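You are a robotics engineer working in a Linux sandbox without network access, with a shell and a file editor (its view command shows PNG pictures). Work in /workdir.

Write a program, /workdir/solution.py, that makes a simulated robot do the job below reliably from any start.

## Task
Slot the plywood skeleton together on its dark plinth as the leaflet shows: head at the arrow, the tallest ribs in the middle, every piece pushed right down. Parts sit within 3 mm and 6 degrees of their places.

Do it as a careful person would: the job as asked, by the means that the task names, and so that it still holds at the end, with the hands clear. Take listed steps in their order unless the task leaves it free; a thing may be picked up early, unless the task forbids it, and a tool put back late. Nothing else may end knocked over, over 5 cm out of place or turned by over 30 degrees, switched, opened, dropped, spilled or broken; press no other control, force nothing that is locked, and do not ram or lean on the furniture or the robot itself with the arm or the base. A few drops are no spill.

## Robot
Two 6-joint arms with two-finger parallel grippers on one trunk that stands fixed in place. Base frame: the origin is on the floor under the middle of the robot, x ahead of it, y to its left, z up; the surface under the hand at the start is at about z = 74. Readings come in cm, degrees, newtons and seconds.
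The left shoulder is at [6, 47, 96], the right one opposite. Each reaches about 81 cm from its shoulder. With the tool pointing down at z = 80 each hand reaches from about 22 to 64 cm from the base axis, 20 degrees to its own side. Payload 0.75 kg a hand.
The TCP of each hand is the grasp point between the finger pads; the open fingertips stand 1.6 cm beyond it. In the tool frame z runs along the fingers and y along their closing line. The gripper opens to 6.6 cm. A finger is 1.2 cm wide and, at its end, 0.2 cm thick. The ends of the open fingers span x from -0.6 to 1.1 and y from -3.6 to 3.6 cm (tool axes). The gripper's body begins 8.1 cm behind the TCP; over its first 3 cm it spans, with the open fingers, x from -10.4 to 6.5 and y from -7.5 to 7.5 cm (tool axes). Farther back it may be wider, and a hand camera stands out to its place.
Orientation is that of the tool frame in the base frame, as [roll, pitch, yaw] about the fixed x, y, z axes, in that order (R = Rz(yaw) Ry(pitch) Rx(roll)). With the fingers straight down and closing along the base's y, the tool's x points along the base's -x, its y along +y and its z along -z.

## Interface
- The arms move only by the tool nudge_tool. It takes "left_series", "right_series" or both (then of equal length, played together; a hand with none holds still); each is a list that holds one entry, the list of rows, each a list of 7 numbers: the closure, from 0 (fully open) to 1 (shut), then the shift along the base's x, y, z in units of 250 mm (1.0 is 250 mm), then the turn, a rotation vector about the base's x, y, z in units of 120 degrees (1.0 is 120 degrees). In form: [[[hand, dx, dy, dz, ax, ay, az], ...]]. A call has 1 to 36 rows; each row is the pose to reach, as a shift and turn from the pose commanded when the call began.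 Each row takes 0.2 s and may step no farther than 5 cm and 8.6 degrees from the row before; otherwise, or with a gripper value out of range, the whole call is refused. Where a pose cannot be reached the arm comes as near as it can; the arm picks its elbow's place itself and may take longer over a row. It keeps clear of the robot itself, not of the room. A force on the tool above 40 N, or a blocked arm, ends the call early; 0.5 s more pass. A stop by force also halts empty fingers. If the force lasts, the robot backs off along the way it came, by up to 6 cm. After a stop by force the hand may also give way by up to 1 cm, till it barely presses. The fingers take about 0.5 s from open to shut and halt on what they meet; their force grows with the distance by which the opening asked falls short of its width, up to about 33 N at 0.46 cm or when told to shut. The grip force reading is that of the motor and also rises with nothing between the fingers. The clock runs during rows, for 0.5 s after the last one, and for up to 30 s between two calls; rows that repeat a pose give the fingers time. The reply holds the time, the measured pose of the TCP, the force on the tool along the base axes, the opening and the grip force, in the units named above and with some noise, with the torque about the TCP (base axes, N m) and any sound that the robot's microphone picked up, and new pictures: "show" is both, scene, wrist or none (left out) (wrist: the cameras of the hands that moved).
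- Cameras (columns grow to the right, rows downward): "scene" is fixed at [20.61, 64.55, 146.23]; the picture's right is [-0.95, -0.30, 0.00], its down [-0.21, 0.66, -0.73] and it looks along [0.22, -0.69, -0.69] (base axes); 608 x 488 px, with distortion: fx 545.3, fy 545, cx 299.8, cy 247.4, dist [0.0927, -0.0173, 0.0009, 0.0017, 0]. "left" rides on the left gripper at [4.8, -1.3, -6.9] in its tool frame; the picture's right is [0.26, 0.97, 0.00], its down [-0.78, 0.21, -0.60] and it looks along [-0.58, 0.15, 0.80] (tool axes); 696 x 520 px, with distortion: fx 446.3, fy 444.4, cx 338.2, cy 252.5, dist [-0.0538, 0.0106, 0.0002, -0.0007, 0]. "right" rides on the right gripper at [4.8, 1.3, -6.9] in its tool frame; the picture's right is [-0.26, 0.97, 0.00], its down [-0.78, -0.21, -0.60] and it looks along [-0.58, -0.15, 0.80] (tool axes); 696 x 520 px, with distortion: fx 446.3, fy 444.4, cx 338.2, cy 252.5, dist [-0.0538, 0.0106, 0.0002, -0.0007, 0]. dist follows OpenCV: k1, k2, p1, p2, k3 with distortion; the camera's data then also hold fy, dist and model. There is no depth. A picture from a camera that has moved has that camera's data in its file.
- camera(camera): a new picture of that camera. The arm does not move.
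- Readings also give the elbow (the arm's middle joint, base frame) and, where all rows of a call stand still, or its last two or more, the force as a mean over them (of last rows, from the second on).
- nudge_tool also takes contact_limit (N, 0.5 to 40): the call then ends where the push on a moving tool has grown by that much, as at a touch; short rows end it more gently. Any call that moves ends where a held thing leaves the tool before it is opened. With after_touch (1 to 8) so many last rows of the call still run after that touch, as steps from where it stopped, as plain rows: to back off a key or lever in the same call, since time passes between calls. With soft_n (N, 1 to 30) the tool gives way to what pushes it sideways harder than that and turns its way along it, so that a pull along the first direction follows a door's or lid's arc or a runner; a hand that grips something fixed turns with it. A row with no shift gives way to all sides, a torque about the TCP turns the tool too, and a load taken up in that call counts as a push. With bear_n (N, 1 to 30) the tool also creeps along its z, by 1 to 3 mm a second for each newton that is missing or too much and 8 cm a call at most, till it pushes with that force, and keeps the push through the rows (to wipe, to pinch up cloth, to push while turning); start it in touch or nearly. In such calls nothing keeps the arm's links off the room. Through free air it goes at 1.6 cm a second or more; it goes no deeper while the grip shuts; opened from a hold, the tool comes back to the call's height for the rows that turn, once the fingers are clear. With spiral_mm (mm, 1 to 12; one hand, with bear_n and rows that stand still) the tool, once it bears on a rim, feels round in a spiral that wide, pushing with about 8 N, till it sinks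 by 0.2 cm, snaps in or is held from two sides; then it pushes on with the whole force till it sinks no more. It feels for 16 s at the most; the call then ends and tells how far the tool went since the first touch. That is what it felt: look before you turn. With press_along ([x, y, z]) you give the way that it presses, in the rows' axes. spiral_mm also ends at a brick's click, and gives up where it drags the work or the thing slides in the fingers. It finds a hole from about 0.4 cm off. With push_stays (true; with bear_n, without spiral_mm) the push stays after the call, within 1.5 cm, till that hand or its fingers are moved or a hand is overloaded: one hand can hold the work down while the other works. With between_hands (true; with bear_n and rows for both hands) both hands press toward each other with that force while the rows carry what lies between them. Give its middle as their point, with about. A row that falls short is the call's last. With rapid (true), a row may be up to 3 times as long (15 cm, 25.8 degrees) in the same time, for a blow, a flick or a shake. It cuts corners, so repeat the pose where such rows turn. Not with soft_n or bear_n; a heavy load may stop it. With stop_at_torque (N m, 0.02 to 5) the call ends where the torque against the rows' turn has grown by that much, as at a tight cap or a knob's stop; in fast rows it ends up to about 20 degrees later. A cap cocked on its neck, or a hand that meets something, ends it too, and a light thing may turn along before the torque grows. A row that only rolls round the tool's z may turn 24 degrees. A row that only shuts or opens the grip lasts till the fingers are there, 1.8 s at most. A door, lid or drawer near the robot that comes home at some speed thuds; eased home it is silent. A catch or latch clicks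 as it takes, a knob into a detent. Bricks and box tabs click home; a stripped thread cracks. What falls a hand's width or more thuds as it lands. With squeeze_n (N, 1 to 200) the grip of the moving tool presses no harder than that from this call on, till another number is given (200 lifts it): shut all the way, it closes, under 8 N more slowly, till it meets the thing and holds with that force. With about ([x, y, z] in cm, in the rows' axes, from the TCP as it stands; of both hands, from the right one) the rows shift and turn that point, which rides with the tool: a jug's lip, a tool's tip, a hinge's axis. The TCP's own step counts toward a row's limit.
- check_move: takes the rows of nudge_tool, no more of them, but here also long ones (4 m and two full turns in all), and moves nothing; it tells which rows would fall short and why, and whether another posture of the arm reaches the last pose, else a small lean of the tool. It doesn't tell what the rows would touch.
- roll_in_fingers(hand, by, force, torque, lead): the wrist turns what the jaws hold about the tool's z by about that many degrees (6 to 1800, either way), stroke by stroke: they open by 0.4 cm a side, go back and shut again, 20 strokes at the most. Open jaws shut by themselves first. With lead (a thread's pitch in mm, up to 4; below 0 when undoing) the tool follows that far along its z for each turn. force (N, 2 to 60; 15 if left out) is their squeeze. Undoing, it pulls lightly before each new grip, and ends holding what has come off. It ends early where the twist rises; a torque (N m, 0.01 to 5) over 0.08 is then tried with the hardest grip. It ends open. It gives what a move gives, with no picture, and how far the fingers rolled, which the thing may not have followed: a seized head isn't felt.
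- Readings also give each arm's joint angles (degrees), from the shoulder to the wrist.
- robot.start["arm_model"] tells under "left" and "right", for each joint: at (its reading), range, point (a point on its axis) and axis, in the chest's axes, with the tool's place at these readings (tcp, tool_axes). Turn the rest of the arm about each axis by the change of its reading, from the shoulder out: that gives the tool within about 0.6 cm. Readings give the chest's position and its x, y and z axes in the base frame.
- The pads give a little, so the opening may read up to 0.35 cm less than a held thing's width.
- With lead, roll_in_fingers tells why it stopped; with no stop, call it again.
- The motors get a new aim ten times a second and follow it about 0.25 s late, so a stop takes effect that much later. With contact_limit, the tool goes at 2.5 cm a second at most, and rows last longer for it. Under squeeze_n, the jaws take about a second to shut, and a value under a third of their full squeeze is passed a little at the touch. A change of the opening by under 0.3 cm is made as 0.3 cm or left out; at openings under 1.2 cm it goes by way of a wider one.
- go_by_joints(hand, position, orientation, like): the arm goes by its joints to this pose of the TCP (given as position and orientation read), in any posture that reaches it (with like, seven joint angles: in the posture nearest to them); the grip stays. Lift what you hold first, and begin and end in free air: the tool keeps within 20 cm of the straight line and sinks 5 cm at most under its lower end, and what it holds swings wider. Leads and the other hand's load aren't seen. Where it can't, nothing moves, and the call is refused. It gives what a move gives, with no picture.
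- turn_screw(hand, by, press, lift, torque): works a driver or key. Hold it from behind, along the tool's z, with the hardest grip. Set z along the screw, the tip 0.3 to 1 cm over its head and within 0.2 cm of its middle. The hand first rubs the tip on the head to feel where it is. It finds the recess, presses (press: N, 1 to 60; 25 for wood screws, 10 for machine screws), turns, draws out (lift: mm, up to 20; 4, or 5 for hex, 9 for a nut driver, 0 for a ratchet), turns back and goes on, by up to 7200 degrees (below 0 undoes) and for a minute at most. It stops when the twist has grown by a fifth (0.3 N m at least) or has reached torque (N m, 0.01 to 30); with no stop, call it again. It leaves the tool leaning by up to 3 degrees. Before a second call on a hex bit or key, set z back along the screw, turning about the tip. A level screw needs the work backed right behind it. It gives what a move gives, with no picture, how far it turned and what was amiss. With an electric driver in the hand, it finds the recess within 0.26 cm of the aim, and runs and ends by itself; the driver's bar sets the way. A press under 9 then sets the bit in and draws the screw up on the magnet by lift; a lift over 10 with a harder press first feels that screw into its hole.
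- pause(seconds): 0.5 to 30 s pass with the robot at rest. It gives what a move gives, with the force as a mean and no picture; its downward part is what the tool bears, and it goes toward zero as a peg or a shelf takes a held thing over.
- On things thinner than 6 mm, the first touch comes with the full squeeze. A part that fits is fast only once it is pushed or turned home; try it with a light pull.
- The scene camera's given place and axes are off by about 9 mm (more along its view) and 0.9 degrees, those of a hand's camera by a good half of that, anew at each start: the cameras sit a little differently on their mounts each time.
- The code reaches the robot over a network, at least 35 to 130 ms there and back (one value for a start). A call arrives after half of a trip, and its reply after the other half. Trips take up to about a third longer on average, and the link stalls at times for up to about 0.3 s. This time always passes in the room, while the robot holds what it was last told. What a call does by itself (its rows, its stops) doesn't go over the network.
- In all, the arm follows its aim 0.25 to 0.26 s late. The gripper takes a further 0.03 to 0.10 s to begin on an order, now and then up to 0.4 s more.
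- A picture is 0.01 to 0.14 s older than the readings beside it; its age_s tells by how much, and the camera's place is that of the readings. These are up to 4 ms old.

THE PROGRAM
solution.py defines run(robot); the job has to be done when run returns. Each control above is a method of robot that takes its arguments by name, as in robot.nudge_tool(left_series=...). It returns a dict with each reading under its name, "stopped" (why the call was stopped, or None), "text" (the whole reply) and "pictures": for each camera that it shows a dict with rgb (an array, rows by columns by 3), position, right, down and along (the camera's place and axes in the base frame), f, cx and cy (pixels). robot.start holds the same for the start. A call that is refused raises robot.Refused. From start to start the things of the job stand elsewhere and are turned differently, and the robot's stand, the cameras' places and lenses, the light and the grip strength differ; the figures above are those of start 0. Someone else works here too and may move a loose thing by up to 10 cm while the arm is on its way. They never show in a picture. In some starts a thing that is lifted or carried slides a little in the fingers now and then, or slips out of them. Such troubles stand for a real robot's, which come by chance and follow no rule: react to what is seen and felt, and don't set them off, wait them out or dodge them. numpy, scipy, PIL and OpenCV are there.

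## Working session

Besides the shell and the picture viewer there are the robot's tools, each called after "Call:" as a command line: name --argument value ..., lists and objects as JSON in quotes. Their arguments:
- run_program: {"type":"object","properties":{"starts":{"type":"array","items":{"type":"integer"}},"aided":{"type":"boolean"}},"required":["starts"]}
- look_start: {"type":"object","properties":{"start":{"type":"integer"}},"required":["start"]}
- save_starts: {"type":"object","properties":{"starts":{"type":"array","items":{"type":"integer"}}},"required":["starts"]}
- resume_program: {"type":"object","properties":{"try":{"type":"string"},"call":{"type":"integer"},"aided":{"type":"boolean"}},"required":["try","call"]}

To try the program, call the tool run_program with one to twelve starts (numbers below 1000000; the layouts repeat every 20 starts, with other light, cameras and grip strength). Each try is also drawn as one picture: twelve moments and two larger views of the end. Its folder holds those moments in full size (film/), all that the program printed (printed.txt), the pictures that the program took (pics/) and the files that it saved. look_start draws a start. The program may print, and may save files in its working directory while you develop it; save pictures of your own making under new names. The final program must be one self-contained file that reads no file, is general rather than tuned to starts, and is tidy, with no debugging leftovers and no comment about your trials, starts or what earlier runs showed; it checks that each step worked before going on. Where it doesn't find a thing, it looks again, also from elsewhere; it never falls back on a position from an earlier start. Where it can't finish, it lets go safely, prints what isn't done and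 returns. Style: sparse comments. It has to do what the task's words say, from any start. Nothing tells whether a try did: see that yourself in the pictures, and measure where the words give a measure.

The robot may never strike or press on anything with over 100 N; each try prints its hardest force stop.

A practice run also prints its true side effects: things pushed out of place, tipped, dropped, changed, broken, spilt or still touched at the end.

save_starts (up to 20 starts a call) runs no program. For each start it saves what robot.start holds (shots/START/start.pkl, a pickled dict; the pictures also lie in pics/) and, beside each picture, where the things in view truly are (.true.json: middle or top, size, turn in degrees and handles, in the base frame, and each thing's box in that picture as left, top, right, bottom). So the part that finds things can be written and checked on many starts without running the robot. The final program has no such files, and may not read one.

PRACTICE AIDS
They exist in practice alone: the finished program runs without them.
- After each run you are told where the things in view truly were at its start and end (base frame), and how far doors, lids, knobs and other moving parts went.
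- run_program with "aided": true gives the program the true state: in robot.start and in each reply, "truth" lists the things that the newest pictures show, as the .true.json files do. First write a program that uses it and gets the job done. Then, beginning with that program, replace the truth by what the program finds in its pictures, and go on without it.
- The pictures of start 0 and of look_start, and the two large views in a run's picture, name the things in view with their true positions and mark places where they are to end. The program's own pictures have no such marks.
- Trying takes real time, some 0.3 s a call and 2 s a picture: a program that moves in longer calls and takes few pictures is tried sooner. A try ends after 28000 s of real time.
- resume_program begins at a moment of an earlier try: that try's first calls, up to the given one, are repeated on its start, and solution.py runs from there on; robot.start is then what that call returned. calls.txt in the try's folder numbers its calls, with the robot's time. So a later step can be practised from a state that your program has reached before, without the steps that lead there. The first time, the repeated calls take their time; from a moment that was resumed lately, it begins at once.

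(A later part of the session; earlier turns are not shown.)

```bash
cd /workdir && cat src/i_job.py src/j_job.py
```

```text
# ---------------------------------------------------------------- taking and fitting pieces

TIPPED = np.array([0.01, 0.01, 0.01, 0.3, 1.2, 0.3])


def see(arm, base, part, doubt, frame=np.eye(4)):
    """Takes a picture and fits the base with what stands on it, and then the piece, more loosely if need be."""
    world, view = arm.world, arm.world.look(arm)
    bodies = [body for body in base.family() if body is not part] + [part]
    for body in bodies:
        body.loosen(NUDGED * 0.05 if body is base else SEATED * 0.1)
    shares = world.observe(view, bodies)
    for factor in (1, 3):
        if shares[part] == 0:
            before = world.snapshot()
            part.loosen(doubt * factor, frame)
            shares.update(world.observe(view, [part], 0.65))
            if not shares[part]:
                world.restore(before)
    return shares


def grasp(move):
    arm, part, grip, base = move.arm, move.part, move.grip, move.part.root()

    def hand(distance):
        return part.pose() @ grip.backed(distance)

    way = -grip.held[:3, 2] if part.parent in arm.world.arms else grip.away
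    looks = [part.pose() @ pose(way * distance) @ grip.local for distance in np.arange(4, 30, 1.5)]
    travel(arm, first_free(arm, looks, Room(arm), arm.cloud(OPEN), 2))
    arm.open()
    base.loosen(NUDGED)
    part.loosen(IN_GROOVE * (0.3, 1, 1, 1, 1, 1))
    shares = see(arm, base, part, SEATED * 1.5)
    if not (shares[base] or shares[part]) or shares[part] == 0:
        raise Trouble(f'the {part.name} is not where it was')
    arm.jaws(grip.opening)
    travel(arm, hand(2.5))
    arm.settle(hand(2.5), 0.2, tries=2)
    arm.move(hand(0.05), 0.7)
    arm.settle(hand(0), 0.13, tries=3)
    arm.jaws(0)
    if not -0.4 < arm.gap - grip.width < 0.25:
        raise Trouble(f'the fingers did not close on the {part.name}')
    slip = untwist(inv(arm.pose()) @ hand(0)) * (1, 0, 1, 0, 1, 0)
    arm.hold(part, twist(slip) @ inv(grip.held))


def pick(move):
    base = move.part.root()
    make_way(move.arm, [move.part.pose() @ move.grip.local])
    grasp(move)
    move.arm.move(raised(move.arm.pose(), 3.2), 0.6)
    base.loosen(NUDGED)


def hand_over(giver, choices):
    """Passes the load to the other hand; gives that hand's move to one of the places."""
    part = giver.load()
    part.loosen(IN_HAND * 2, inv(part.local()))
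    see(giver, part, part, IN_HAND * 3, inv(part.local()))
    if not (offer := best_offer(giver, part, present_grip(giver), choices)):
        raise Trouble(f'the {part.name} cannot be handed over')
    T, move = offer
    make_way(giver, [T])
    travel(giver, T)
    grasp(move)
    giver.jaws(giver.gap + 1.3)
    giver.move(giver.pose() @ shift(z=-5), 0.7)
    return move


def lay_down(arm):
    """Lowers the load onto a free spot of the table and lets it go."""
    room, cloud, here = Room(arm), arm.cloud(), arm.pose()
    height = here[2, 3] + room.floor + 0.15 - apply(here, cloud)[:, 2].min()
    room.floor -= 20
    spots = [pose((x, y, height), here[:3, :3]) for x in range(34, 57, 3) for y in range(-24, 25, 3)]
    for T in sorted(spots, key=lambda T: -room.clearance(apply(T, cloud), 8)):
        if room.admits(T) and room.admits(raised(T, 3)):
            travel(arm, raised(T, 3))
            arm.move(T, 0.5)
            arm.load().parent = None
            return arm.jaws(arm.gap + 2)
    raise Trouble(f'the {arm.side} arm finds no spot to put its load down')


class Fitting:
    """Sets a held piece into its place, while the other hand's camera watches."""

    def __init__(self, move):
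        self.move, self.arm, self.part, self.place = move, move.arm, move.part, move.place
        self.world, self.base, self.lead = move.arm.world, move.place.base, move.place.lead
        self.watcher, self.vantages, self.aside, self.caught = self.world.other(self.arm), [], 0.0, None
        self.way, self.slant = self.place.side(self.arm), self.place.slant
        # Held lightly, a blocked piece slides in the fingers rather than jam or tip the skeleton.
        self.light = len(self.place.supports) == 1 and (self.place.overhangs or move.grip.width == PLY)

    def hand(self, lift, aside=0.0, lean=0.0, yaw=0.0):
        """The hand's pose for the piece at that height; once its fork has caught, the hand no longer twists it."""
        T = self.place.above(self.way, lift, aside, lean) @ turn(z=yaw)
        if self.caught is not None:
            T = T @ about(self.place.seat, turn(0, *untwist(inv(self.caught) @ self.part.local())[4:]))
        return T @ inv(self.part.local())

    def error(self):
        return self.place.error(self.part) * (1, self.way, 1, 1, 1, 1)

    def see(self, arm):
        return see(arm, self.base, self.part, IN_HAND * 2, inv(self.part.local()))

    def look(self, force=1.0):
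        """Looks after a touch; gives the piece's shift and turn from its place."""
        self.base.loosen(NUDGED)
        self.part.loosen(IN_HAND * force, inv(self.part.local()))
        self.world.P[self.arm.wander, self.arm.wander] += np.diag(WANDER ** 2)
        for support in self.place.supports:
            support.part.loosen(SEATED, pose(support.seat))
        if self.place.overhangs:
            spine = next(body for body in self.base.family() if body.name == 'backbone')
            spine.loosen(TIPPED, shift(9 * np.sign(self.place.nominal[0, 3]), 0, -4))
        self.see(self.arm)
        for again in range(3):
            if again:
                self.watch([self.arm.pose()])
            if self.see(self.watcher)[self.part]:
                return self.error()
        raise Trouble(f'the {self.part.name} does not show in the fingers')

    def arrive(self):
        poses = [self.hand(self.lead + h, *self.slant) for h in np.arange(1.5, 30)]
        above = first_free(self.arm, poses, Room(self.arm, alone=True), self.arm.cloud(), 0.9)
        make_way(self.arm, [above])
        travel(self.arm, above)

    def watch(self, poses=()):
        """Brings the other camera to a place that it has not had yet."""
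        frame = self.place.pose() @ pose(self.place.seat + (0, 0, min(self.lead, 1)))
        others = [body for body in self.base.family() if body is not self.part]
        self.vantages += take_vantage(self.watcher, vantages(self.watcher, frame, [[self.part], others], poses, self.vantages))
        self.base.loosen(NUDGED)

    def sight(self):
        for _ in range(3):
            self.watch([self.hand(0.8, *self.slant), self.hand(self.lead, *self.slant), self.hand(0)])
            self.see(self.arm)
            shares = self.see(self.watcher)
            if shares.pop(self.part) and np.mean([share for share in shares.values() if share is not None] or 0) > 0.4:
                return
        raise Trouble(f'the {self.part.name} or its place does not show where it should')

    def hover(self):
        arm = self.arm
        if arm.miss(above := self.hand(self.lead + 1.2, *self.slant)) > 1.4:
            travel(arm, above)
        arm.move(self.hand(self.lead + 0.45, *self.slant))
        self.see(arm)
        self.see(self.watcher)
        goal, seat = self.hand(self.lead + 0.4, *self.slant), apply(self.part.local(), self.place.seat)
        arm.settle(goal, 0.08, seat)
        free = Room(arm, alone=True).clearance(apply(self.hand(0), arm.cloud(loaded=False)))
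        if arm.miss(goal, seat) > 0.5 or arm.solve(self.hand(0), arm.q)[1] > 0.1 or free < -0.45:
            raise Trouble(f'the {self.part.name} cannot be held over its place with this grip')

    def lower(self, lift, gain=0.0):
        """Goes to that height over the slot; with a gain, learns how far the arm drifts along the backbone."""
        self.arm.move(self.hand(lift, self.aside), 0.3)
        self.aside = np.clip(self.aside - gain * self.error()[1], -0.35, 0.35)

    def into_slot(self):
        """Lowers the piece until its fork catches, lines the slots up and goes on down."""
        self.caught = self.part.local()
        for _ in range(4):
            self.lower(1.75, 0.25)
            error = self.look(0.4)
            for lift in (1.65, 1.55, 1.5):
                if (norm(error[:2]) > 0.1 or error[2] > 2) and abs(error[4:]).max() < 6:
                    self.lower(lift, 0.25)
                    error = self.error()
            if norm(error[:2]) > 0.4 or error[2] > 2.1 or abs(error[4:]).max() > 6:
                return False
            if self.light:
                self.arm.jaws(0, 1)
            for lift in (0.75, 0.55, 0.35, 0.15) if self.light else (0.1,):
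                self.lower(min(lift, error[2] - 0.05))
                expected, error = self.error()[2], self.look()
                if error[2] < 0.25 or error[2] > max(expected + 0.15, 0.85):
                    break
                self.aside *= error[2] > 0.85
            if not 0.6 < error[2] < 1.3:
                return error[2] < 1
            self.aside -= 0.07 * np.sign(error[1]) * (abs(error[1]) > 0.1)
        return False

    def into_mortise(self):
        """Leans the piece so that its lower edge dips in, slides it to the far wall and wriggles it upright there."""
        def glide(*stations):
            self.arm.follow([self.hand(self.lead - depth, *rest) for depth, *rest in stations])

        glide(*((depth, y, LEAN) for depth, y in ((-0.1, -0.28), (0.15, -0.26), (0.3, -0.1), (0.4, 0.15), (0.45, 0.4))))
        push = 0.4
        while (error := self.look())[1] < -0.07 and error[2] > self.lead - 0.25 and push < 1:
            push += 0.3
            glide((0.45, push, LEAN))
        if abs(error[0]) > 0.22 + self.place.play or abs(error[1]) > 0.2:
            return False
        wriggle = (0.6, 1.2, 0.8, 0.4, 0, -0.4, -0.8, -1.2, -0.8, -0.4, 0)
        glide(*((0.5, push, lean, yaw) for lean, yaw in zip(np.linspace(9, 3, 11), wriggle)),
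              (0.6, push), (0.75, 0.6 * push), (0.9, 0.2 * push))
        return self.look()[2] < self.lead - 0.3

    def let_go(self):
        arm, part, place = self.arm, self.part, self.place
        if not self.light:
            arm.move(self.hand(-0.3), 0.3)
        back = (part.pose() @ self.move.flip)[:3, :3] @ self.move.grip.away
        place.fill(part)
        arm.jaws(self.move.grip.release)
        arm.move(within_reach(arm, pose(3 * back) @ arm.pose(), arm.stretch(arm.pose())), 0.7)
        self.base.loosen(NUDGED)
        for again in range(3):
            if again:
                park(arm)
                self.watch()
                part.loosen(SEATED, pose(place.seat))
            if see(self.watcher, self.base, part, SEATED * 2, pose(place.seat))[part] and place.takes(part):
                return
        place.vacate()
        raise Trouble(f'the {part.name} does not sit in its place')

    def withdraw(self):
        self.caught = None
        if self.arm.load():
            if len(self.place.supports) == 1:
                self.arm.jaws(0, 1)
            self.arm.move(raised(self.arm.pose(), max(self.lead + 0.5 - self.error()[2], 0.1)), 0.5)
            self.arm.jaws(0)

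    def run(self):
        self.arm.hold(self.part, self.part.local() @ self.move.flip)
        self.arrive()
        for attempt in range(3 if self.place.supports else 8):
            if attempt in (0, 1, 2, 5):
                self.sight()
            self.hover()
            try:
                if self.into_slot() if self.place.supports else self.into_mortise():
                    return self.let_go()
            finally:
                self.withdraw()
        raise Trouble(f'the {self.part.name} does not go in')
# ---------------------------------------------------------------- the job

# Places of the left hand for a look over the table, with heading and tilt; the right hand mirrors them.
SURVEY = [((36, 12, 101), -30, -5), ((19, 12, 102), -15, 8), ((19, 32, 102), -15, 8), ((33, 44, 102), -100, 10),
          ((50, 26, 98), -100, 5)]
TRIES = 10


class Job:
    def __init__(self, robot):
        self.world = world = World(robot)
        self.plinth, self.holder = world.add('plinth', plinth()), world.add('holder', holder())
        self.leaflet = world.add('leaflet', leaflet())
        self.racks = [world.add('rack', rack(7)) for _ in range(2)]
        self.steps = leaflet_steps(self.plinth)
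        self.places = [place for step in self.steps for place in step]
        self.parts = [world.add(place.name, SHAPES[place.name]) for place in self.places]
        self.spine = next(part for part in self.parts if part.name == 'backbone')
        self.random = np.random.default_rng(0)
        for arm in world.arms:
            world.look(arm, robot.start['pictures'][arm.side])

    def loose(self):
        return [part for part in self.parts if all(place.part is not part for place in self.places)]

    def due(self):
        """The free places of the leaflet's first unfinished step."""
        return next(filter(None, ([place for place in step if not place.part] for step in self.steps)), [])

    def grooves(self, part):
        return free_grooves(part, [self.holder] if part is self.spine else self.racks)

    def look_from(self, arm, poses, stray):
        views = []
        park(self.world.other(arm))
        for T in poses if not arm.load() else ():
            T = moved(T, self.random.uniform(-1, 1, 6) * (4, 6, 1, 0, 0, 15) * stray)
            if arm.reach(T) is not None:
                travel(arm, T)
                arm.open()
                views.append(self.world.look(arm))
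        return views

    def look_round(self, stray):
        return [view for arm in self.world.arms for view in self.look_from(
            arm, [hand_at((x, y * arm.sign, z), yaw * arm.sign, tilt) for (x, y, z), yaw, tilt in SURVEY], stray)]

    def look_along(self, body, stray):
        T = body.pose()
        arm = min(self.world.arms, key=lambda arm: arm.stretch(T))
        poses = [looking_at(arm, apply(T, (0, end * body.shape.width / 4, 3)), heading(T) + way * 60, 58, 29)
                 for way, end in ((1, 1), (1, -1), (-1, -1), (-1, 1))]
        return self.look_from(arm, poses, stray / 2)

    def take_stock(self, stray):
        """Finds out where everything is."""
        world, loose = self.world, self.loose()
        views = self.look_round(stray)
        for part in loose:
            part.parent = part.parent if part.parent in world.arms else None
        if not (still_there(world, views, self.plinth) or find_plinth(world, views, self.plinth)):
            raise Trouble('the plinth was not found')
        for body in self.racks:
            body.parent = body.parent if still_there(world, views, body) else None
        if not all(body.parent or find_rack(world, views, body) for body in self.racks):
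            raise Trouble('a rack was not found')
        if self.spine in loose and not self.spine.parent:
            self.spine.attach(self.holder, shift(z=self.holder.shape.floor), IN_GROOVE)
            if not confirm(world, views, self.holder, holder_places(world, views), [self.spine]):
                self.spine.parent = None
        if not self.leaflet.parent:
            confirm(world, views, self.leaflet, leaflet_places(world, views), [self.leaflet])
        refit(world, views, [body for body in world.known() if body is not self.leaflet])
        self.check(views)
        self.find_seated(views)
        if any(not part.parent for part in self.loose()):
            views += [view for body in self.racks[::-1] for view in self.look_along(body, stray)]
            self.find_loose(views)

    def find_loose(self, views):
        """Finds the pieces in the racks and, one at a time, those that have fallen and may hide others."""
        def missing():
            return [part for part in self.loose() if not part.parent]

        while missing():
            if racked := [part for part in self.loose() if part.parent in (None, *self.racks) and part is not self.spine]:
                name_parts(self.world, views, self.racks, racked)
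            for part in missing():
                if find_stray(self.world, views, part, self.plinth.local()[:3, 3]):
                    for place in self.due():
                        if place.name == part.name and place.takes(part):
                            place.fill(part)
                    break
            else:
                if missing():
                    raise Trouble(f'the {missing()[0].name} was not found')

    def find_seated(self, views):
        """Looks for pieces at the places that are due, where one may have been let go."""
        for place in self.due():
            part = next((part for part in self.parts if part.name == place.name and not part.parent), None)
            poses = [raised(place.pose(), lift) for lift in (0, 1)]
            if part and find_at(self.world, views, part, self.plinth, poses, SEATED * 2) and place.takes(part):
                place.fill(part)

    def check(self, views):
        """Gives the places whose pieces do not sit, and vacates those that bear nothing."""
        filled = [place for place in self.places if place.part]
        for place in filled:
            place.part.loosen(SEATED, pose(place.seat))
        gone = refit(self.world, views, self.plinth.family())
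        faults = [place for place in filled if place.part in gone or not place.takes(place.part)]
        for place in faults[::-1]:
            if not any(other.part and place in other.supports for other in self.places):
                part = place.part
                place.vacate()
                part.parent = None if part in gone else part.parent
        return faults

    def put_back(self):
        """Sets what the hands hold into a free groove."""
        for arm in self.world.arms:
            if not arm.load() and not arm.opening:
                arm.jaws(arm.gap + 1)
        for arm in self.world.arms:
            if part := arm.load():
                try:
                    arm.jaws(0)
                    grooves = [groove for groove in self.grooves(part) if self.random.random() < 0.7 or part is self.spine]
                    move = best_move(arm, part, None, grooves, [present_grip(arm)])
                    Fitting(move or hand_over(arm, [self.grooves(part)[:4]])).run()
                except Trouble as trouble:
                    print(f'Trouble while putting back: {trouble}.')

    def empty_hands(self):
        for _ in range(2):
            self.put_back()
        for arm in self.world.arms:
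            if arm.load():
                lay_down(arm)
                raise Trouble(f'the {arm.side} arm had to lay its piece down')

    def retrieve(self, part, places):
        choices = [places, self.grooves(part)[:4]]
        if not (move := best_lift(part, choices)):
            raise Trouble(f'no arm can pick up the {part.name} as it lies')
        move.arm.failed.append(move)
        pick(move)
        Fitting(hand_over(move.arm, choices)).run()

    def build(self):
        while places := self.due():
            parts = [part for part in self.loose() if part.name == places[0].name]
            fallen = [part for part in parts if part.parent is self.world.table]
            moves = plan(self.world, fallen or parts, places, self.racks)
            if fallen and not moves:
                self.retrieve(fallen[0], places)
            elif not moves:
                raise Trouble(f'no arm can bring the {places[0].name} to its place')
            for move in moves:
                move.arm.failed.append(move)
                pick(move)
                Fitting(move).run()
                move.arm.failed.remove(move)

    def inspect(self):
        views = []
        for arm in self.world.arms:
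            park(self.world.other(arm))
            poses = []
            for x in (-11, 11):
                frame = self.plinth.pose() @ shift(x, 0, 7) @ turn(z=90)
                poses += take_vantage(arm, vantages(arm, frame, [self.plinth.family()], unlike=poses * 2))
                views.append(self.world.look(arm))
        return self.check(views)

    def work(self):
        """Gives what is left undone."""
        for attempt in range(TRIES):
            try:
                self.put_back()
                self.take_stock(attempt > 0)
                self.empty_hands()
                self.build()
                faults = self.inspect()
                if not self.due():
                    return [f'the {place.name} does not sit right' for place in faults]
            except Trouble as trouble:
                print(f'Trouble: {trouble}.')
        return [f'the {place.name} is not in its place' for place in self.places if not place.part] or ['the last check']

    def leave(self):
        for step in (self.empty_hands, *(lambda arm=arm: park(arm) for arm in self.world.arms)):
            try:
                step()
            except Trouble as trouble:
                print(f'Trouble while leaving: {trouble}.')


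def run(robot):
    job = Job(robot)
    undone = job.work()
    job.leave()
    print('Not done: ' + '; '.join(undone) + '.' if undone else 'The skeleton is complete.')
```

```bash
cd /workdir && cat src/a_geo.py src/b_shapes.py src/c_view.py
```

```text
"""Slots the plywood skeleton together on its plinth.

One Kalman filter holds the arms' calibration and the pose of every thing; it is fed by
fitting the things' edges to the hand cameras' pictures. Lengths are in cm, angles in degrees.
"""
import itertools

import cv2
import numpy as np
from scipy.ndimage import label, map_coordinates
from scipy.optimize import linear_sum_assignment
from scipy.spatial import ConvexHull, cKDTree
from scipy.spatial.transform import Rotation

RAD = np.pi / 180
norm = np.linalg.norm


class Trouble(Exception):
    """A step did not work."""


# ---------------------------------------------------------------- poses

def rot(v):
    return cv2.Rodrigues(np.array(v, float) * RAD)[0]


def rotvec(R):
    return Rotation.from_matrix(R).as_rotvec() / RAD


def pose(p=(0, 0, 0), R=None):
    T = np.eye(4)
    T[:3, 3] = p
    if R is not None:
        T[:3, :3] = R
    return T


def shift(x=0.0, y=0.0, z=0.0):
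    return pose((x, y, z))


def turn(x=0.0, y=0.0, z=0.0):
    return pose(R=rot((x, y, z)))


def inv(T):
    return pose(-T[:3, :3].T @ T[:3, 3], T[:3, :3].T)


def about(point, T):
    return pose(point) @ T @ inv(pose(point))


def raised(T, height):
    return shift(z=height) @ T


def apply(T, points):
    return np.asarray(points) @ T[:3, :3].T + T[:3, 3]


def twist(d):
    return pose(d[:3], rot(d[3:]))


def untwist(T):
    return np.r_[T[:3, 3], rotvec(T[:3, :3])]


def offset(A, B):
    """Shift and turn from A to B along the base's axes."""
    return np.r_[B[:3, 3] - A[:3, 3], rotvec(B[:3, :3] @ A[:3, :3].T)]


def moved(T, d):
    return pose(T[:3, 3] + d[:3], rot(d[3:]) @ T[:3, :3])


def adjoint(T):
    R, A = T[:3, :3], np.zeros((6, 6))
    A[:3, :3] = A[3:, 3:] = R
    A[:3, 3:] = np.cross(T[:3, 3], R.T).T * RAD
    return A


def heading(T):
    return np.arctan2(T[1, 0], T[0, 0]) / RAD


def ramp(x, zero, one):
    return np.clip((x - zero) / (one - zero), 0, 1)


# ---------------------------------------------------------------- shapes

PLY, GROOVE = 0.6, 0.73
FLAT, UPRIGHT, ACROSS = (0, 1, 2), (0, 2, 1), (1, 2, 0)


class Shape:
    """Faces to draw, edges to fit, slabs to keep clear of and points to test."""

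    def __init__(self, colour):
        self.colour = colour
        self.faces, self.slabs = [], []
        self.edges, self.points = np.zeros((0, 4, 3)), np.zeros((0, 3))

    def edge(self, a, b, n1, n2):
        self.edges = np.r_[self.edges, [[a, b, n1, n2]]]
        return self

    def prism(self, outline, low, high, axes):
        outline, M = np.array(outline, float), np.eye(3)[list(axes)]
        A, B = (np.c_[outline, np.full(len(outline), h)] @ M for h in (low, high))
        d = np.roll(outline, -1, 0) - outline
        N = np.c_[d[:, 1], -d[:, 0], 0 * d[:, 0]] @ M / norm(d, axis=1)[:, None]
        N *= np.sign(cv2.contourArea(outline.astype(np.float32), True))
        self.faces += [(A, -M[2]), (B, M[2])]
        self.slabs.append((outline, low, high, M))
        for i, j in zip(range(len(A)), np.roll(range(len(A)), -1)):
            self.faces.append((np.array([A[i], A[j], B[j], B[i]]), N[i]))
            self.edge(A[i], A[j], N[i], -M[2]).edge(B[i], B[j], N[i], M[2])
            if N[i] @ N[i - 1] < 0.9:
                self.edge(A[i], B[i], N[i], N[i - 1])
            line = np.linspace(A[i] + B[i], A[j] + B[j], int(norm(d[i]) / 0.9) + 1, endpoint=False)
            self.points = np.r_[self.points, line / 2]
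        return self

    def mark(self, outline, height, axes, side=1):
        M = np.eye(3)[list(axes)]
        A = np.c_[np.array(outline, float), np.full(len(outline), height)] @ M
        self.faces.append((A + side * 0.004 * M[2], side * M[2]))
        for a, b in zip(A, np.roll(A, -1, 0)):
            self.edge(a, b, side * M[2], side * M[2])
        return self

    def hull(self, corners, spacing):
        corners = np.array(corners, float)
        hull = ConvexHull(corners)
        rims, insides = [corners], []
        for simplex, plane in zip(hull.simplices, hull.equations):
            a, b, c = corners[simplex]
            self.faces.append((corners[simplex], plane[:3]))
            rims += [np.linspace(p, q, 25) for p, q in ((a, b), (b, c), (c, a))]
            insides += [np.linspace(p, c, 25) for p in np.linspace(a, b, 25)]
        points = np.vstack(rims + insides)
        self.points = np.r_[self.points, points[np.unique(np.round(points / spacing), axis=0, return_index=True)[1]]]
        return self

    def distance(self, points, within):
        """Least signed distance of the points, counted up to `within`."""
        least = within
        for outline, low, high, M in self.slabs:
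            P = points @ M.T
            P = P[((P > np.r_[outline.min(0), low] - within) & (P < np.r_[outline.max(0), high] + within)).all(1)]
            if len(P):
                d, r = np.roll(outline, -1, 0) - outline, P[:, None, :2] - outline
                t = np.clip((r * d).sum(2) / (d * d).sum(1), 0, 1)
                flat = norm(r - t[..., None] * d, axis=2).min(1)
                left = (d[:, 0] * r[..., 1] - d[:, 1] * r[..., 0]) * d[:, 1] > 0
                crossed = ((r[..., 1] >= 0) != (r[..., 1] >= d[:, 1])) & left
                flat[crossed.sum(1) % 2 == 1] *= -1
                deep = np.maximum(low - P[:, 2], P[:, 2] - high)
                least = min(least, np.where((flat > 0) & (deep > 0), np.hypot(flat, deep), np.maximum(flat, deep)).min())
        return least


def rectangle(x, y, width, depth):
    return [(x + a * width / 2, y + b * depth / 2) for a, b in ((-1, -1), (1, -1), (1, 1), (-1, 1))]


def box(x, y, z):
    return list(itertools.product(x, y, z))


def plate(outline):
    shape = Shape('wood').prism(outline, -PLY / 2, PLY / 2, UPRIGHT)
    shape.outline = np.array(outline, float)
    shape.height = shape.outline[:, 1].max()
    return shape


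def mirrored(half):
    return plate(half + [(-x, z) for x, z in reversed(half)])


def notch(x, floor, first, second, way):
    rise = 0.22 * np.sign(first - floor)
    return [(x - way * 0.49, first), (x - way * 0.315, first - rise), (x - way * 0.315, floor),
            (x + way * 0.315, floor), (x + way * 0.315, second - rise), (x + way * 0.49, second)]


def rib(height):
    return mirrored([(0.315, 3.6), (0.315, 2.2), (0.6, 1.8), (1.3, 2.2), (1.8, 1.6), (1.9, 0), (2.4, 0), (2.8, 1.8),
                     (2.6, 3.6), (1.6, 5), (0.75, 5.6), (0.65, height - 0.4), (0.35, height)])


def backbone():
    outline = [(-15.2, 4.6), (-15.4, 3.2), (-12.6, 2.2), (-10.6, 0)] + notch(-9, 1, 0, 0, 1) + notch(9, 1, 0, 0, 1)
    outline += [(10.4, 0), (17.6, -0.9), (17.8, -0.3)]
    outline += notch(14, 0.7, 1.55, 1.97, -1) + notch(11.6, 1.7, 2.52, 3.02, -1) + [(9.8, 3.6)]
    for x in range(7, -8, -2):
        outline += notch(x, 2.6, 3.6, 3.6, -1)
    return plate(outline + [(-10.4, 3.6), (-12, 4.6)] + notch(-13.4, 3.6, 4.6, 4.6, -1))


def skull():
    shape = plate([(-3.7, 0), (-0.55, 0), (-0.315, 0.3), (-0.315, 1.4), (0.315, 1.4), (0.315, 0.3), (0.55, 0), (1.4, 0),
                   (2.1, 1.2), (1.8, 2.8), (0.4, 3.6), (-1.5, 3.5), (-3.4, 2.8), (-4.4, 2.1), (-4.4, 1.4), (-3.8, 1),
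                   (-3.5, 1.5), (-3.1, 1.1), (-2.8, 1.5), (-1.8, 1.1), (-3.8, 0.5)])
    eye = [(-0.8 + 0.4 * np.cos(a), 2.5 + 0.4 * np.sin(a)) for a in np.arange(10) * np.pi / 5]
    return shape.mark(eye, PLY / 2, UPRIGHT).mark(eye, -PLY / 2, UPRIGHT, -1)


def plinth():
    shape = Shape('brown').prism(rectangle(0, 0, 22.4, 10.8), 0, 1.4, FLAT)
    shape.edges = shape.edges[shape.edges[:, :2, 2].min(1) > 1]  # a dark band makes the lower edges unreliable
    for x, y in itertools.product((-9, 9), (-3.4, 3.4)):
        shape.mark(rectangle(x, y, 0.64, 1.42), 1.4, FLAT)
    return shape.mark(ARROW, 1.4, FLAT)


def grooved(length, width, top, floor, grooves):
    outline = [(-width / 2, top), (-width / 2, 0), (width / 2, 0), (width / 2, top)]
    for y in grooves[::-1]:
        outline += [(y + GROOVE / 2, top), (y + GROOVE / 2, floor), (y - GROOVE / 2, floor), (y - GROOVE / 2, top)]
    shape = Shape('grey').prism(outline, -length / 2, length / 2, ACROSS)
    shape.length, shape.width, shape.top, shape.floor, shape.grooves = length, width, top, floor, grooves
    return shape


def rack(count):
    return grooved(9.6, count * 3.6 - 0.4, 1.35, 0.5, (np.arange(count) - (count - 1) / 2) * 3.6)


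def holder():
    return grooved(14, 4, 2.3, 1.2, [0])


def leaflet():
    return Shape('white').prism([(0, 0), (20, 0), (17, 29.5)], -21, 21, UPRIGHT)


def trunk():
    shape = Shape('black').prism(rectangle(0, 0, 36, 120), 60, 85.3, FLAT)
    return shape.prism(rectangle(6, 47, 17, 19), 85, 100, FLAT).prism(rectangle(6, -47, 17, 19), 85, 100, FLAT)


def finger(side):
    """In the hand's frame: its origin lies between the fingertips and its z runs along the fingers."""
    def section(back, x0, x1, y0, y1):
        return box((x0, x1), (side * y0, side * y1), [-back])

    middle = section(5, -2.4, 1.55, 0.5, 2.35)
    shape = Shape('black').hull(section(0, -0.47, 0.5, 0, 0.2) + middle, 0.6)
    shape.hull(middle + section(6.5, -3.3, 2.3, 0.6, 2.9) + section(9.6, -3.4, 2, 0.7, 2.9), 1.2)
    shape.rim = np.array([[(0.512, 0.203, -0.02), (1.113, 1.487, -3.02)], [(0.462, 0, 0.005), (-0.469, -0.013, -0.015)],
                          [(-0.469, -0.013, -0.015), (-1.922, 0.387, -4.02)]]) * (1, side, 1)
    return shape


def palm(side):
    shape = Shape('black').hull(box((-3.9, 2.1), (-7.5, 7.5), (-13, -9.4)), 1.5)
    shape.hull(box((-3.2, 2), (-2.2, 2.2), (-23, -13)), 2).hull(box((-10.8, -3), (-2.6, 2.6), (-16, -11)), 2)
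    lens = box(np.linspace(4, 6.2, 4), np.linspace(-0.2, -2.5, 4) * side, np.linspace(-10.4, -8, 3))
    shape.points = np.r_[shape.points, lens]
    return shape


TRUNK = trunk()
ARROW = [(-7.4, -4), (-5.15, -4.92), (-5.15, -3.08)]
RIBS = {'tallest rib': 12.4, 'tall rib': 10.6, 'short rib': 8.8, 'shortest rib': 7.0}
SHAPES = {name: rib(height) for name, height in RIBS.items()}
SHAPES.update({
    'pair of legs': mirrored([(1.2, 3.8), (2.4, 2.8), (2.7, 0.9), (2.7, 0.2), (2.85, 0), (3.95, 0), (4.1, 0.2),
                              (4.1, 0.9), (4.7, 0.9), (4.5, 1.5), (4, 1.9), (3.9, 3.7), (3, 5.3), (1.6, 6.1),
                              (1.4, 7.1), (0.5, 7.1), (0.315, 6.8), (0.315, 5.5)]),
    'tail bone': mirrored([(0.315, 1.5), (0.315, 0.4), (0.6, 0), (1.3, 0), (2.1, 1.3), (0.65, 2.9), (0.4, 4.1)]),
    'neck crosspiece': mirrored([(0.315, 1.4), (0.315, 0.3), (0.55, 0), (2, 0), (2.5, 0.8), (2.5, 2.8), (1.87, 2.8),
                                 (1.715, 2.6), (1.715, 1.8), (1.085, 1.8), (1.085, 2.6), (0.93, 2.8)]),
    'skull half': skull(),
    'backbone': backbone()})
SYMMETRIC = set(SHAPES) - {'backbone', 'skull half'}


# ---------------------------------------------------------------- pictures

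class View:
    """A picture without distortion, with its colour classes and edges."""

    def __init__(self, picture):
        self.focal, self.centre = np.array([picture['f'], picture['fy']]), np.array([picture['cx'], picture['cy']])
        self.size = np.array(picture['rgb'].shape[1::-1])
        K = np.r_[np.c_[np.diag(self.focal), self.centre], [[0, 0, 1]]]
        self.rays = np.linalg.inv(K)
        maps = cv2.initUndistortRectifyMap(K, np.array(picture['dist'], float), None, K, tuple(self.size), cv2.CV_32FC1)
        self.rgb = cv2.remap(picture['rgb'], *maps, cv2.INTER_CUBIC, borderMode=cv2.BORDER_REPLICATE)
        self.image = cv2.GaussianBlur(self.rgb.astype(np.float32), (0, 0), 0.7)
        soft = cv2.GaussianBlur(self.image, (0, 0), 0.8)
        r, g, b = cv2.split(np.log(soft + 2))
        red, yellow, value = r - g, g - b, soft.max(2)
        lit, glare = ramp(value, 14, 26), ramp(value, 130, 170)
        self.colours = {
            'wood': ramp(yellow + 0.08 * glare, 0.26, 0.36) * ramp(red, -0.04, 0.06) * ramp(red, 0.48, 0.38) * lit,
            'brown': ramp(red, 0.1, 0.17) * ramp(yellow - red, 0.18, 0.08) * lit,
            'grey': ramp(abs(red), 0.17, 0.1) * ramp(abs(yellow), 0.24, 0.16) * ramp(value, 140, 110),
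            'black': ramp(value, 60, 40),
            'white': ramp(abs(red), 0.2, 0.14) * ramp(value, 120, 150)}
        self.colours = {name: shade.astype(np.float16) for name, shade in self.colours.items()}
        self.levels = {}

    def pixels(self, C):
        return C[..., :2] / np.maximum(C[..., 2:], 0.3) * self.focal + self.centre

    def at(self, array, u):
        x, y = np.moveaxis(np.clip(np.round(u), 0, self.size - 1).astype(int), -1, 0)
        return array[y, x].astype(np.float32) if array.dtype == np.float16 else array[y, x]

    def inside(self, u, margin=5):
        return ((u > margin) & (u < self.size - 1 - margin)).all(-1)

    def render(self, items):
        """Draws (shape, pose in the camera) pairs into maps of nearness, face and item."""
        self.near = np.zeros(self.size[::-1], np.float32)
        self.face = np.zeros(self.size[::-1], np.int16)
        owners = [-1]
        for item, (shape, M) in enumerate(items):
            eye = inv(M)[:3, 3]
            for corners, normal in shape.faces:
                distance = normal @ (corners[0] - eye)
                if distance < -1e-3 and self.fill(apply(M, corners), M[:3, :3] @ normal / distance, len(owners)):
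                    owners.append(item)
        self.item = np.array(owners, np.int8)[self.face]

    def fill(self, C, plane, number):
        if C[:, 2].min() < 1:
            kept = []
            for a, b in zip(C, np.roll(C, -1, 0)):
                kept += [a] if a[2] >= 1 else []
                kept += [a + (b - a) * (1 - a[2]) / (b[2] - a[2])] if (a[2] >= 1) != (b[2] >= 1) else []
            if not kept:
                return False
            C = np.array(kept)
        u = self.pixels(C)
        (x0, y0), (x1, y1) = np.maximum(u.min(0), 0).astype(int), np.minimum(u.max(0) + 2, self.size).astype(int)
        if x1 <= x0 or y1 <= y0:
            return False
        mask = np.zeros((y1 - y0, x1 - x0), np.uint8)
        cv2.fillPoly(mask, [np.round((u - (x0, y0)) * 16).astype(np.int32)], 1, shift=4)
        a = (plane @ self.rays).astype(np.float32)
        near = a[0] * np.arange(x0, x1, dtype=np.float32) + (a[1] * np.arange(y0, y1, dtype=np.float32)[:, None] + a[2])
        near = np.minimum(near, np.float32(1 / C[:, 2].min()))
        mask = (mask > 0) & (near > self.near[y0:y1, x0:x1])
        np.copyto(self.near[y0:y1, x0:x1], near, where=mask)
        np.copyto(self.face[y0:y1, x0:x1], number, where=mask)
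        return True

    def samples(self, shape, M, item, step=4, real=True):
        """Points on the drawn item's visible edges, with the edges' normals in the picture, pointing off it."""
        E, eye = shape.edges, inv(M)[:3, 3]
        facing = (((eye - E[:, 0])[:, None] * E[:, 2:]).sum(2) > 0).any(1)
        ends = apply(M, E[:, :2])
        length = norm(np.diff(self.pixels(ends), axis=1)[:, 0], axis=1)
        count = np.where(facing, np.clip(length / step, 1, 90), 0).astype(int)
        e = np.repeat(np.arange(len(E)), count)
        t = (np.arange(count.sum()) - np.repeat(np.cumsum(count) - count, count) + 0.5) / count[e]
        along = E[e, 1] - E[e, 0]
        P = E[e, 0] + t[:, None] * along
        C = apply(M, P)
        u = self.pixels(C)
        tangent = self.pixels(C + 1e-3 * along @ M[:3, :3].T) - u
        N = tangent[:, ::-1] * (-1, 1) / (norm(tangent, axis=1)[:, None] + 1e-12)
        N[self.at(self.item, u - 2 * N) != item] *= -1
        far, inner, outer, beyond = (self.at(self.face, u + k * N) for k in (-3.2, -1.6, 1.6, 3.2))
        seen = np.min([self.at(self.near, u + k * N) for k in (-1, 0, 1)], 0) * (C[:, 2] - 0.25) < 1
        seen &= self.at(self.near, u + 3.2 * N) * (C[:, 2] - 1.5) < 1
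        seen &= (C[:, 2] > 2) & self.inside(u) & (length[e] * np.minimum(t, 1 - t) > 1.8)
        seen &= (inner != outer) & (far == inner) & (outer == beyond) & (self.at(self.item, u - 2 * N) == item)
        if shape.colour != 'wood' and real:
            seen &= np.max([self.at(self.colours['wood'], u + k * N) for k in (-2, 2)], 0) < 0.6
        bare = self.at(self.item, u + 2 * N) != item
        return P[seen], N[seen], bare[seen]

    def motion(self, P, M):
        """Pixels of the points, and how they move with a twist of the thing."""
        C = apply(M, P)
        G = np.zeros((len(P), 2, 3))
        G[:, 0, 0], G[:, 1, 1], G[:, :, 2] = 1, 1, -C[:, :2] / C[:, 2:]
        G = G * self.focal[:, None] / C[:, 2, None, None] @ M[:3, :3]
        return self.pixels(C), np.concatenate([G, np.cross(P[:, None], G) * RAD], 2)

    def edges(self, u, N, reach):
        """Offset along N of the nearest clear edge, and its weight."""
        k = np.arange(-reach - 2, reach + 3)
        profile = 0
        for aside in (-1, 0, 1):
            X = ((u + aside * N[:, ::-1] * (1, -1))[:, None] + k[:, None] * N[:, None]).astype(np.float32)
            profile = profile + cv2.remap(self.image, X[..., 0], X[..., 1], cv2.INTER_LINEAR,
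                                          borderMode=cv2.BORDER_REPLICATE) / 3
        slope = norm(profile[:, 2:] - profile[:, :-2], axis=2) / 2
        middle, k = slope[:, 1:-1], k[2:-2]
        peaks = np.where((middle >= slope[:, :-2]) & (middle >= slope[:, 2:]), np.minimum(middle, 8), 0)
        best = (peaks * np.exp(-(k / reach) ** 2)).argmax(1)
        a, b, c = (slope[np.arange(len(u)), best + i] for i in range(3))
        found = k[best] + np.clip(0.5 * (a - c) / np.minimum(a - 2 * b + c, -1e-6), -0.6, 0.6)
        return found, ramp(b, 1.5, 5) * (peaks.max(1) > 0)

    def level(self, scale):
        """Edge strength in eight directions, in cells of `scale` pixels."""
        if scale not in self.levels:
            if scale == 1:
                root = 8 * np.sqrt(cv2.GaussianBlur(self.image, (0, 0), 0.8) + 8)
                gx, gy = cv2.Sobel(root, -1, 1, 0) / 8, cv2.Sobel(root, -1, 0, 1) / 8
                xx, xy, yy = ((a * b).sum(2) for a, b in ((gx, gx), (gx, gy), (gy, gy)))
                maps = []
                for a in np.arange(8) * np.pi / 8:
                    c, s = np.float32(np.cos(a)), np.float32(np.sin(a))
                    across = np.maximum(c * c * xx + 2 * c * s * xy + s * s * yy, 0)
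                    strength = np.maximum(np.sqrt(across) - 1.5 * np.sqrt(np.maximum(xx + yy - across, 0)) - 0.3, 0)
                    maps.append(strength / (strength + 1.5))
            else:
                maps = [cv2.dilate(np.float32(m), np.ones((3, 3)))[::2, ::2] for m in self.level(scale // 2)]
                maps = [cv2.blur(m, (3, 3)) for m in maps]
            self.levels[scale] = np.array(maps, np.float16)
        return self.levels[scale]

    def search(self, colour, P, N, bare, M, spread):
        """The twist within the spread (a covariance) that lays the edge points best on edges of that colour."""
        random = np.random.default_rng(0)
        pick = random.permutation(len(P))[:220]
        N, bare = N[pick], bare[pick]
        u, G = self.motion(P[pick], M)
        root = np.linalg.cholesky(spread)
        G = (G @ root).astype(np.float32)
        way = np.round(np.arctan2(N[:, 1], N[:, 0]) / np.pi * 8).astype(int) % 8
        elite, width = np.zeros((1, 6)), 1.3
        blur = np.sqrt((G ** 2).sum((1, 2)).mean())
        while blur * width > 0.7:
            scale = int(2 ** np.clip(np.round(np.log2(blur * width / 5)), 0, 3))
            z = np.r_[elite, elite[np.arange(700) % len(elite)] + width * random.standard_normal((700, 6))]
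            v = u + (z @ G.reshape(-1, 6).T).reshape(len(z), -1, 2)
            x, y = np.moveaxis(np.clip(np.round(v), 0, self.size - 1).astype(int) // scale, -1, 0)
            within, without = (self.at(self.colours[colour], v + k * N) for k in (-1.5 - scale, 1.5 + scale))
            score = self.level(scale)[way, y, x] * (0.25 + 0.75 * within) + 0.3 * bare * (within - without)
            score = (score * self.inside(v, 0)).mean(1) - 0.003 * (z ** 2).sum(1)
            elite, width = z[np.argsort(-score)[:14]], width * 0.55
        return root @ elite[0]

    def plan(self, array, camera, x, y, z):
        """The array's values at the base frame's points, and where they show past the robot."""
        C = apply(inv(camera), np.stack(np.broadcast_arrays(x, y, z), -1))
        u = self.pixels(C)
        return self.at(array, u), self.inside(u) & (C[..., 2] > 3) & self.at(self.free, u)
```

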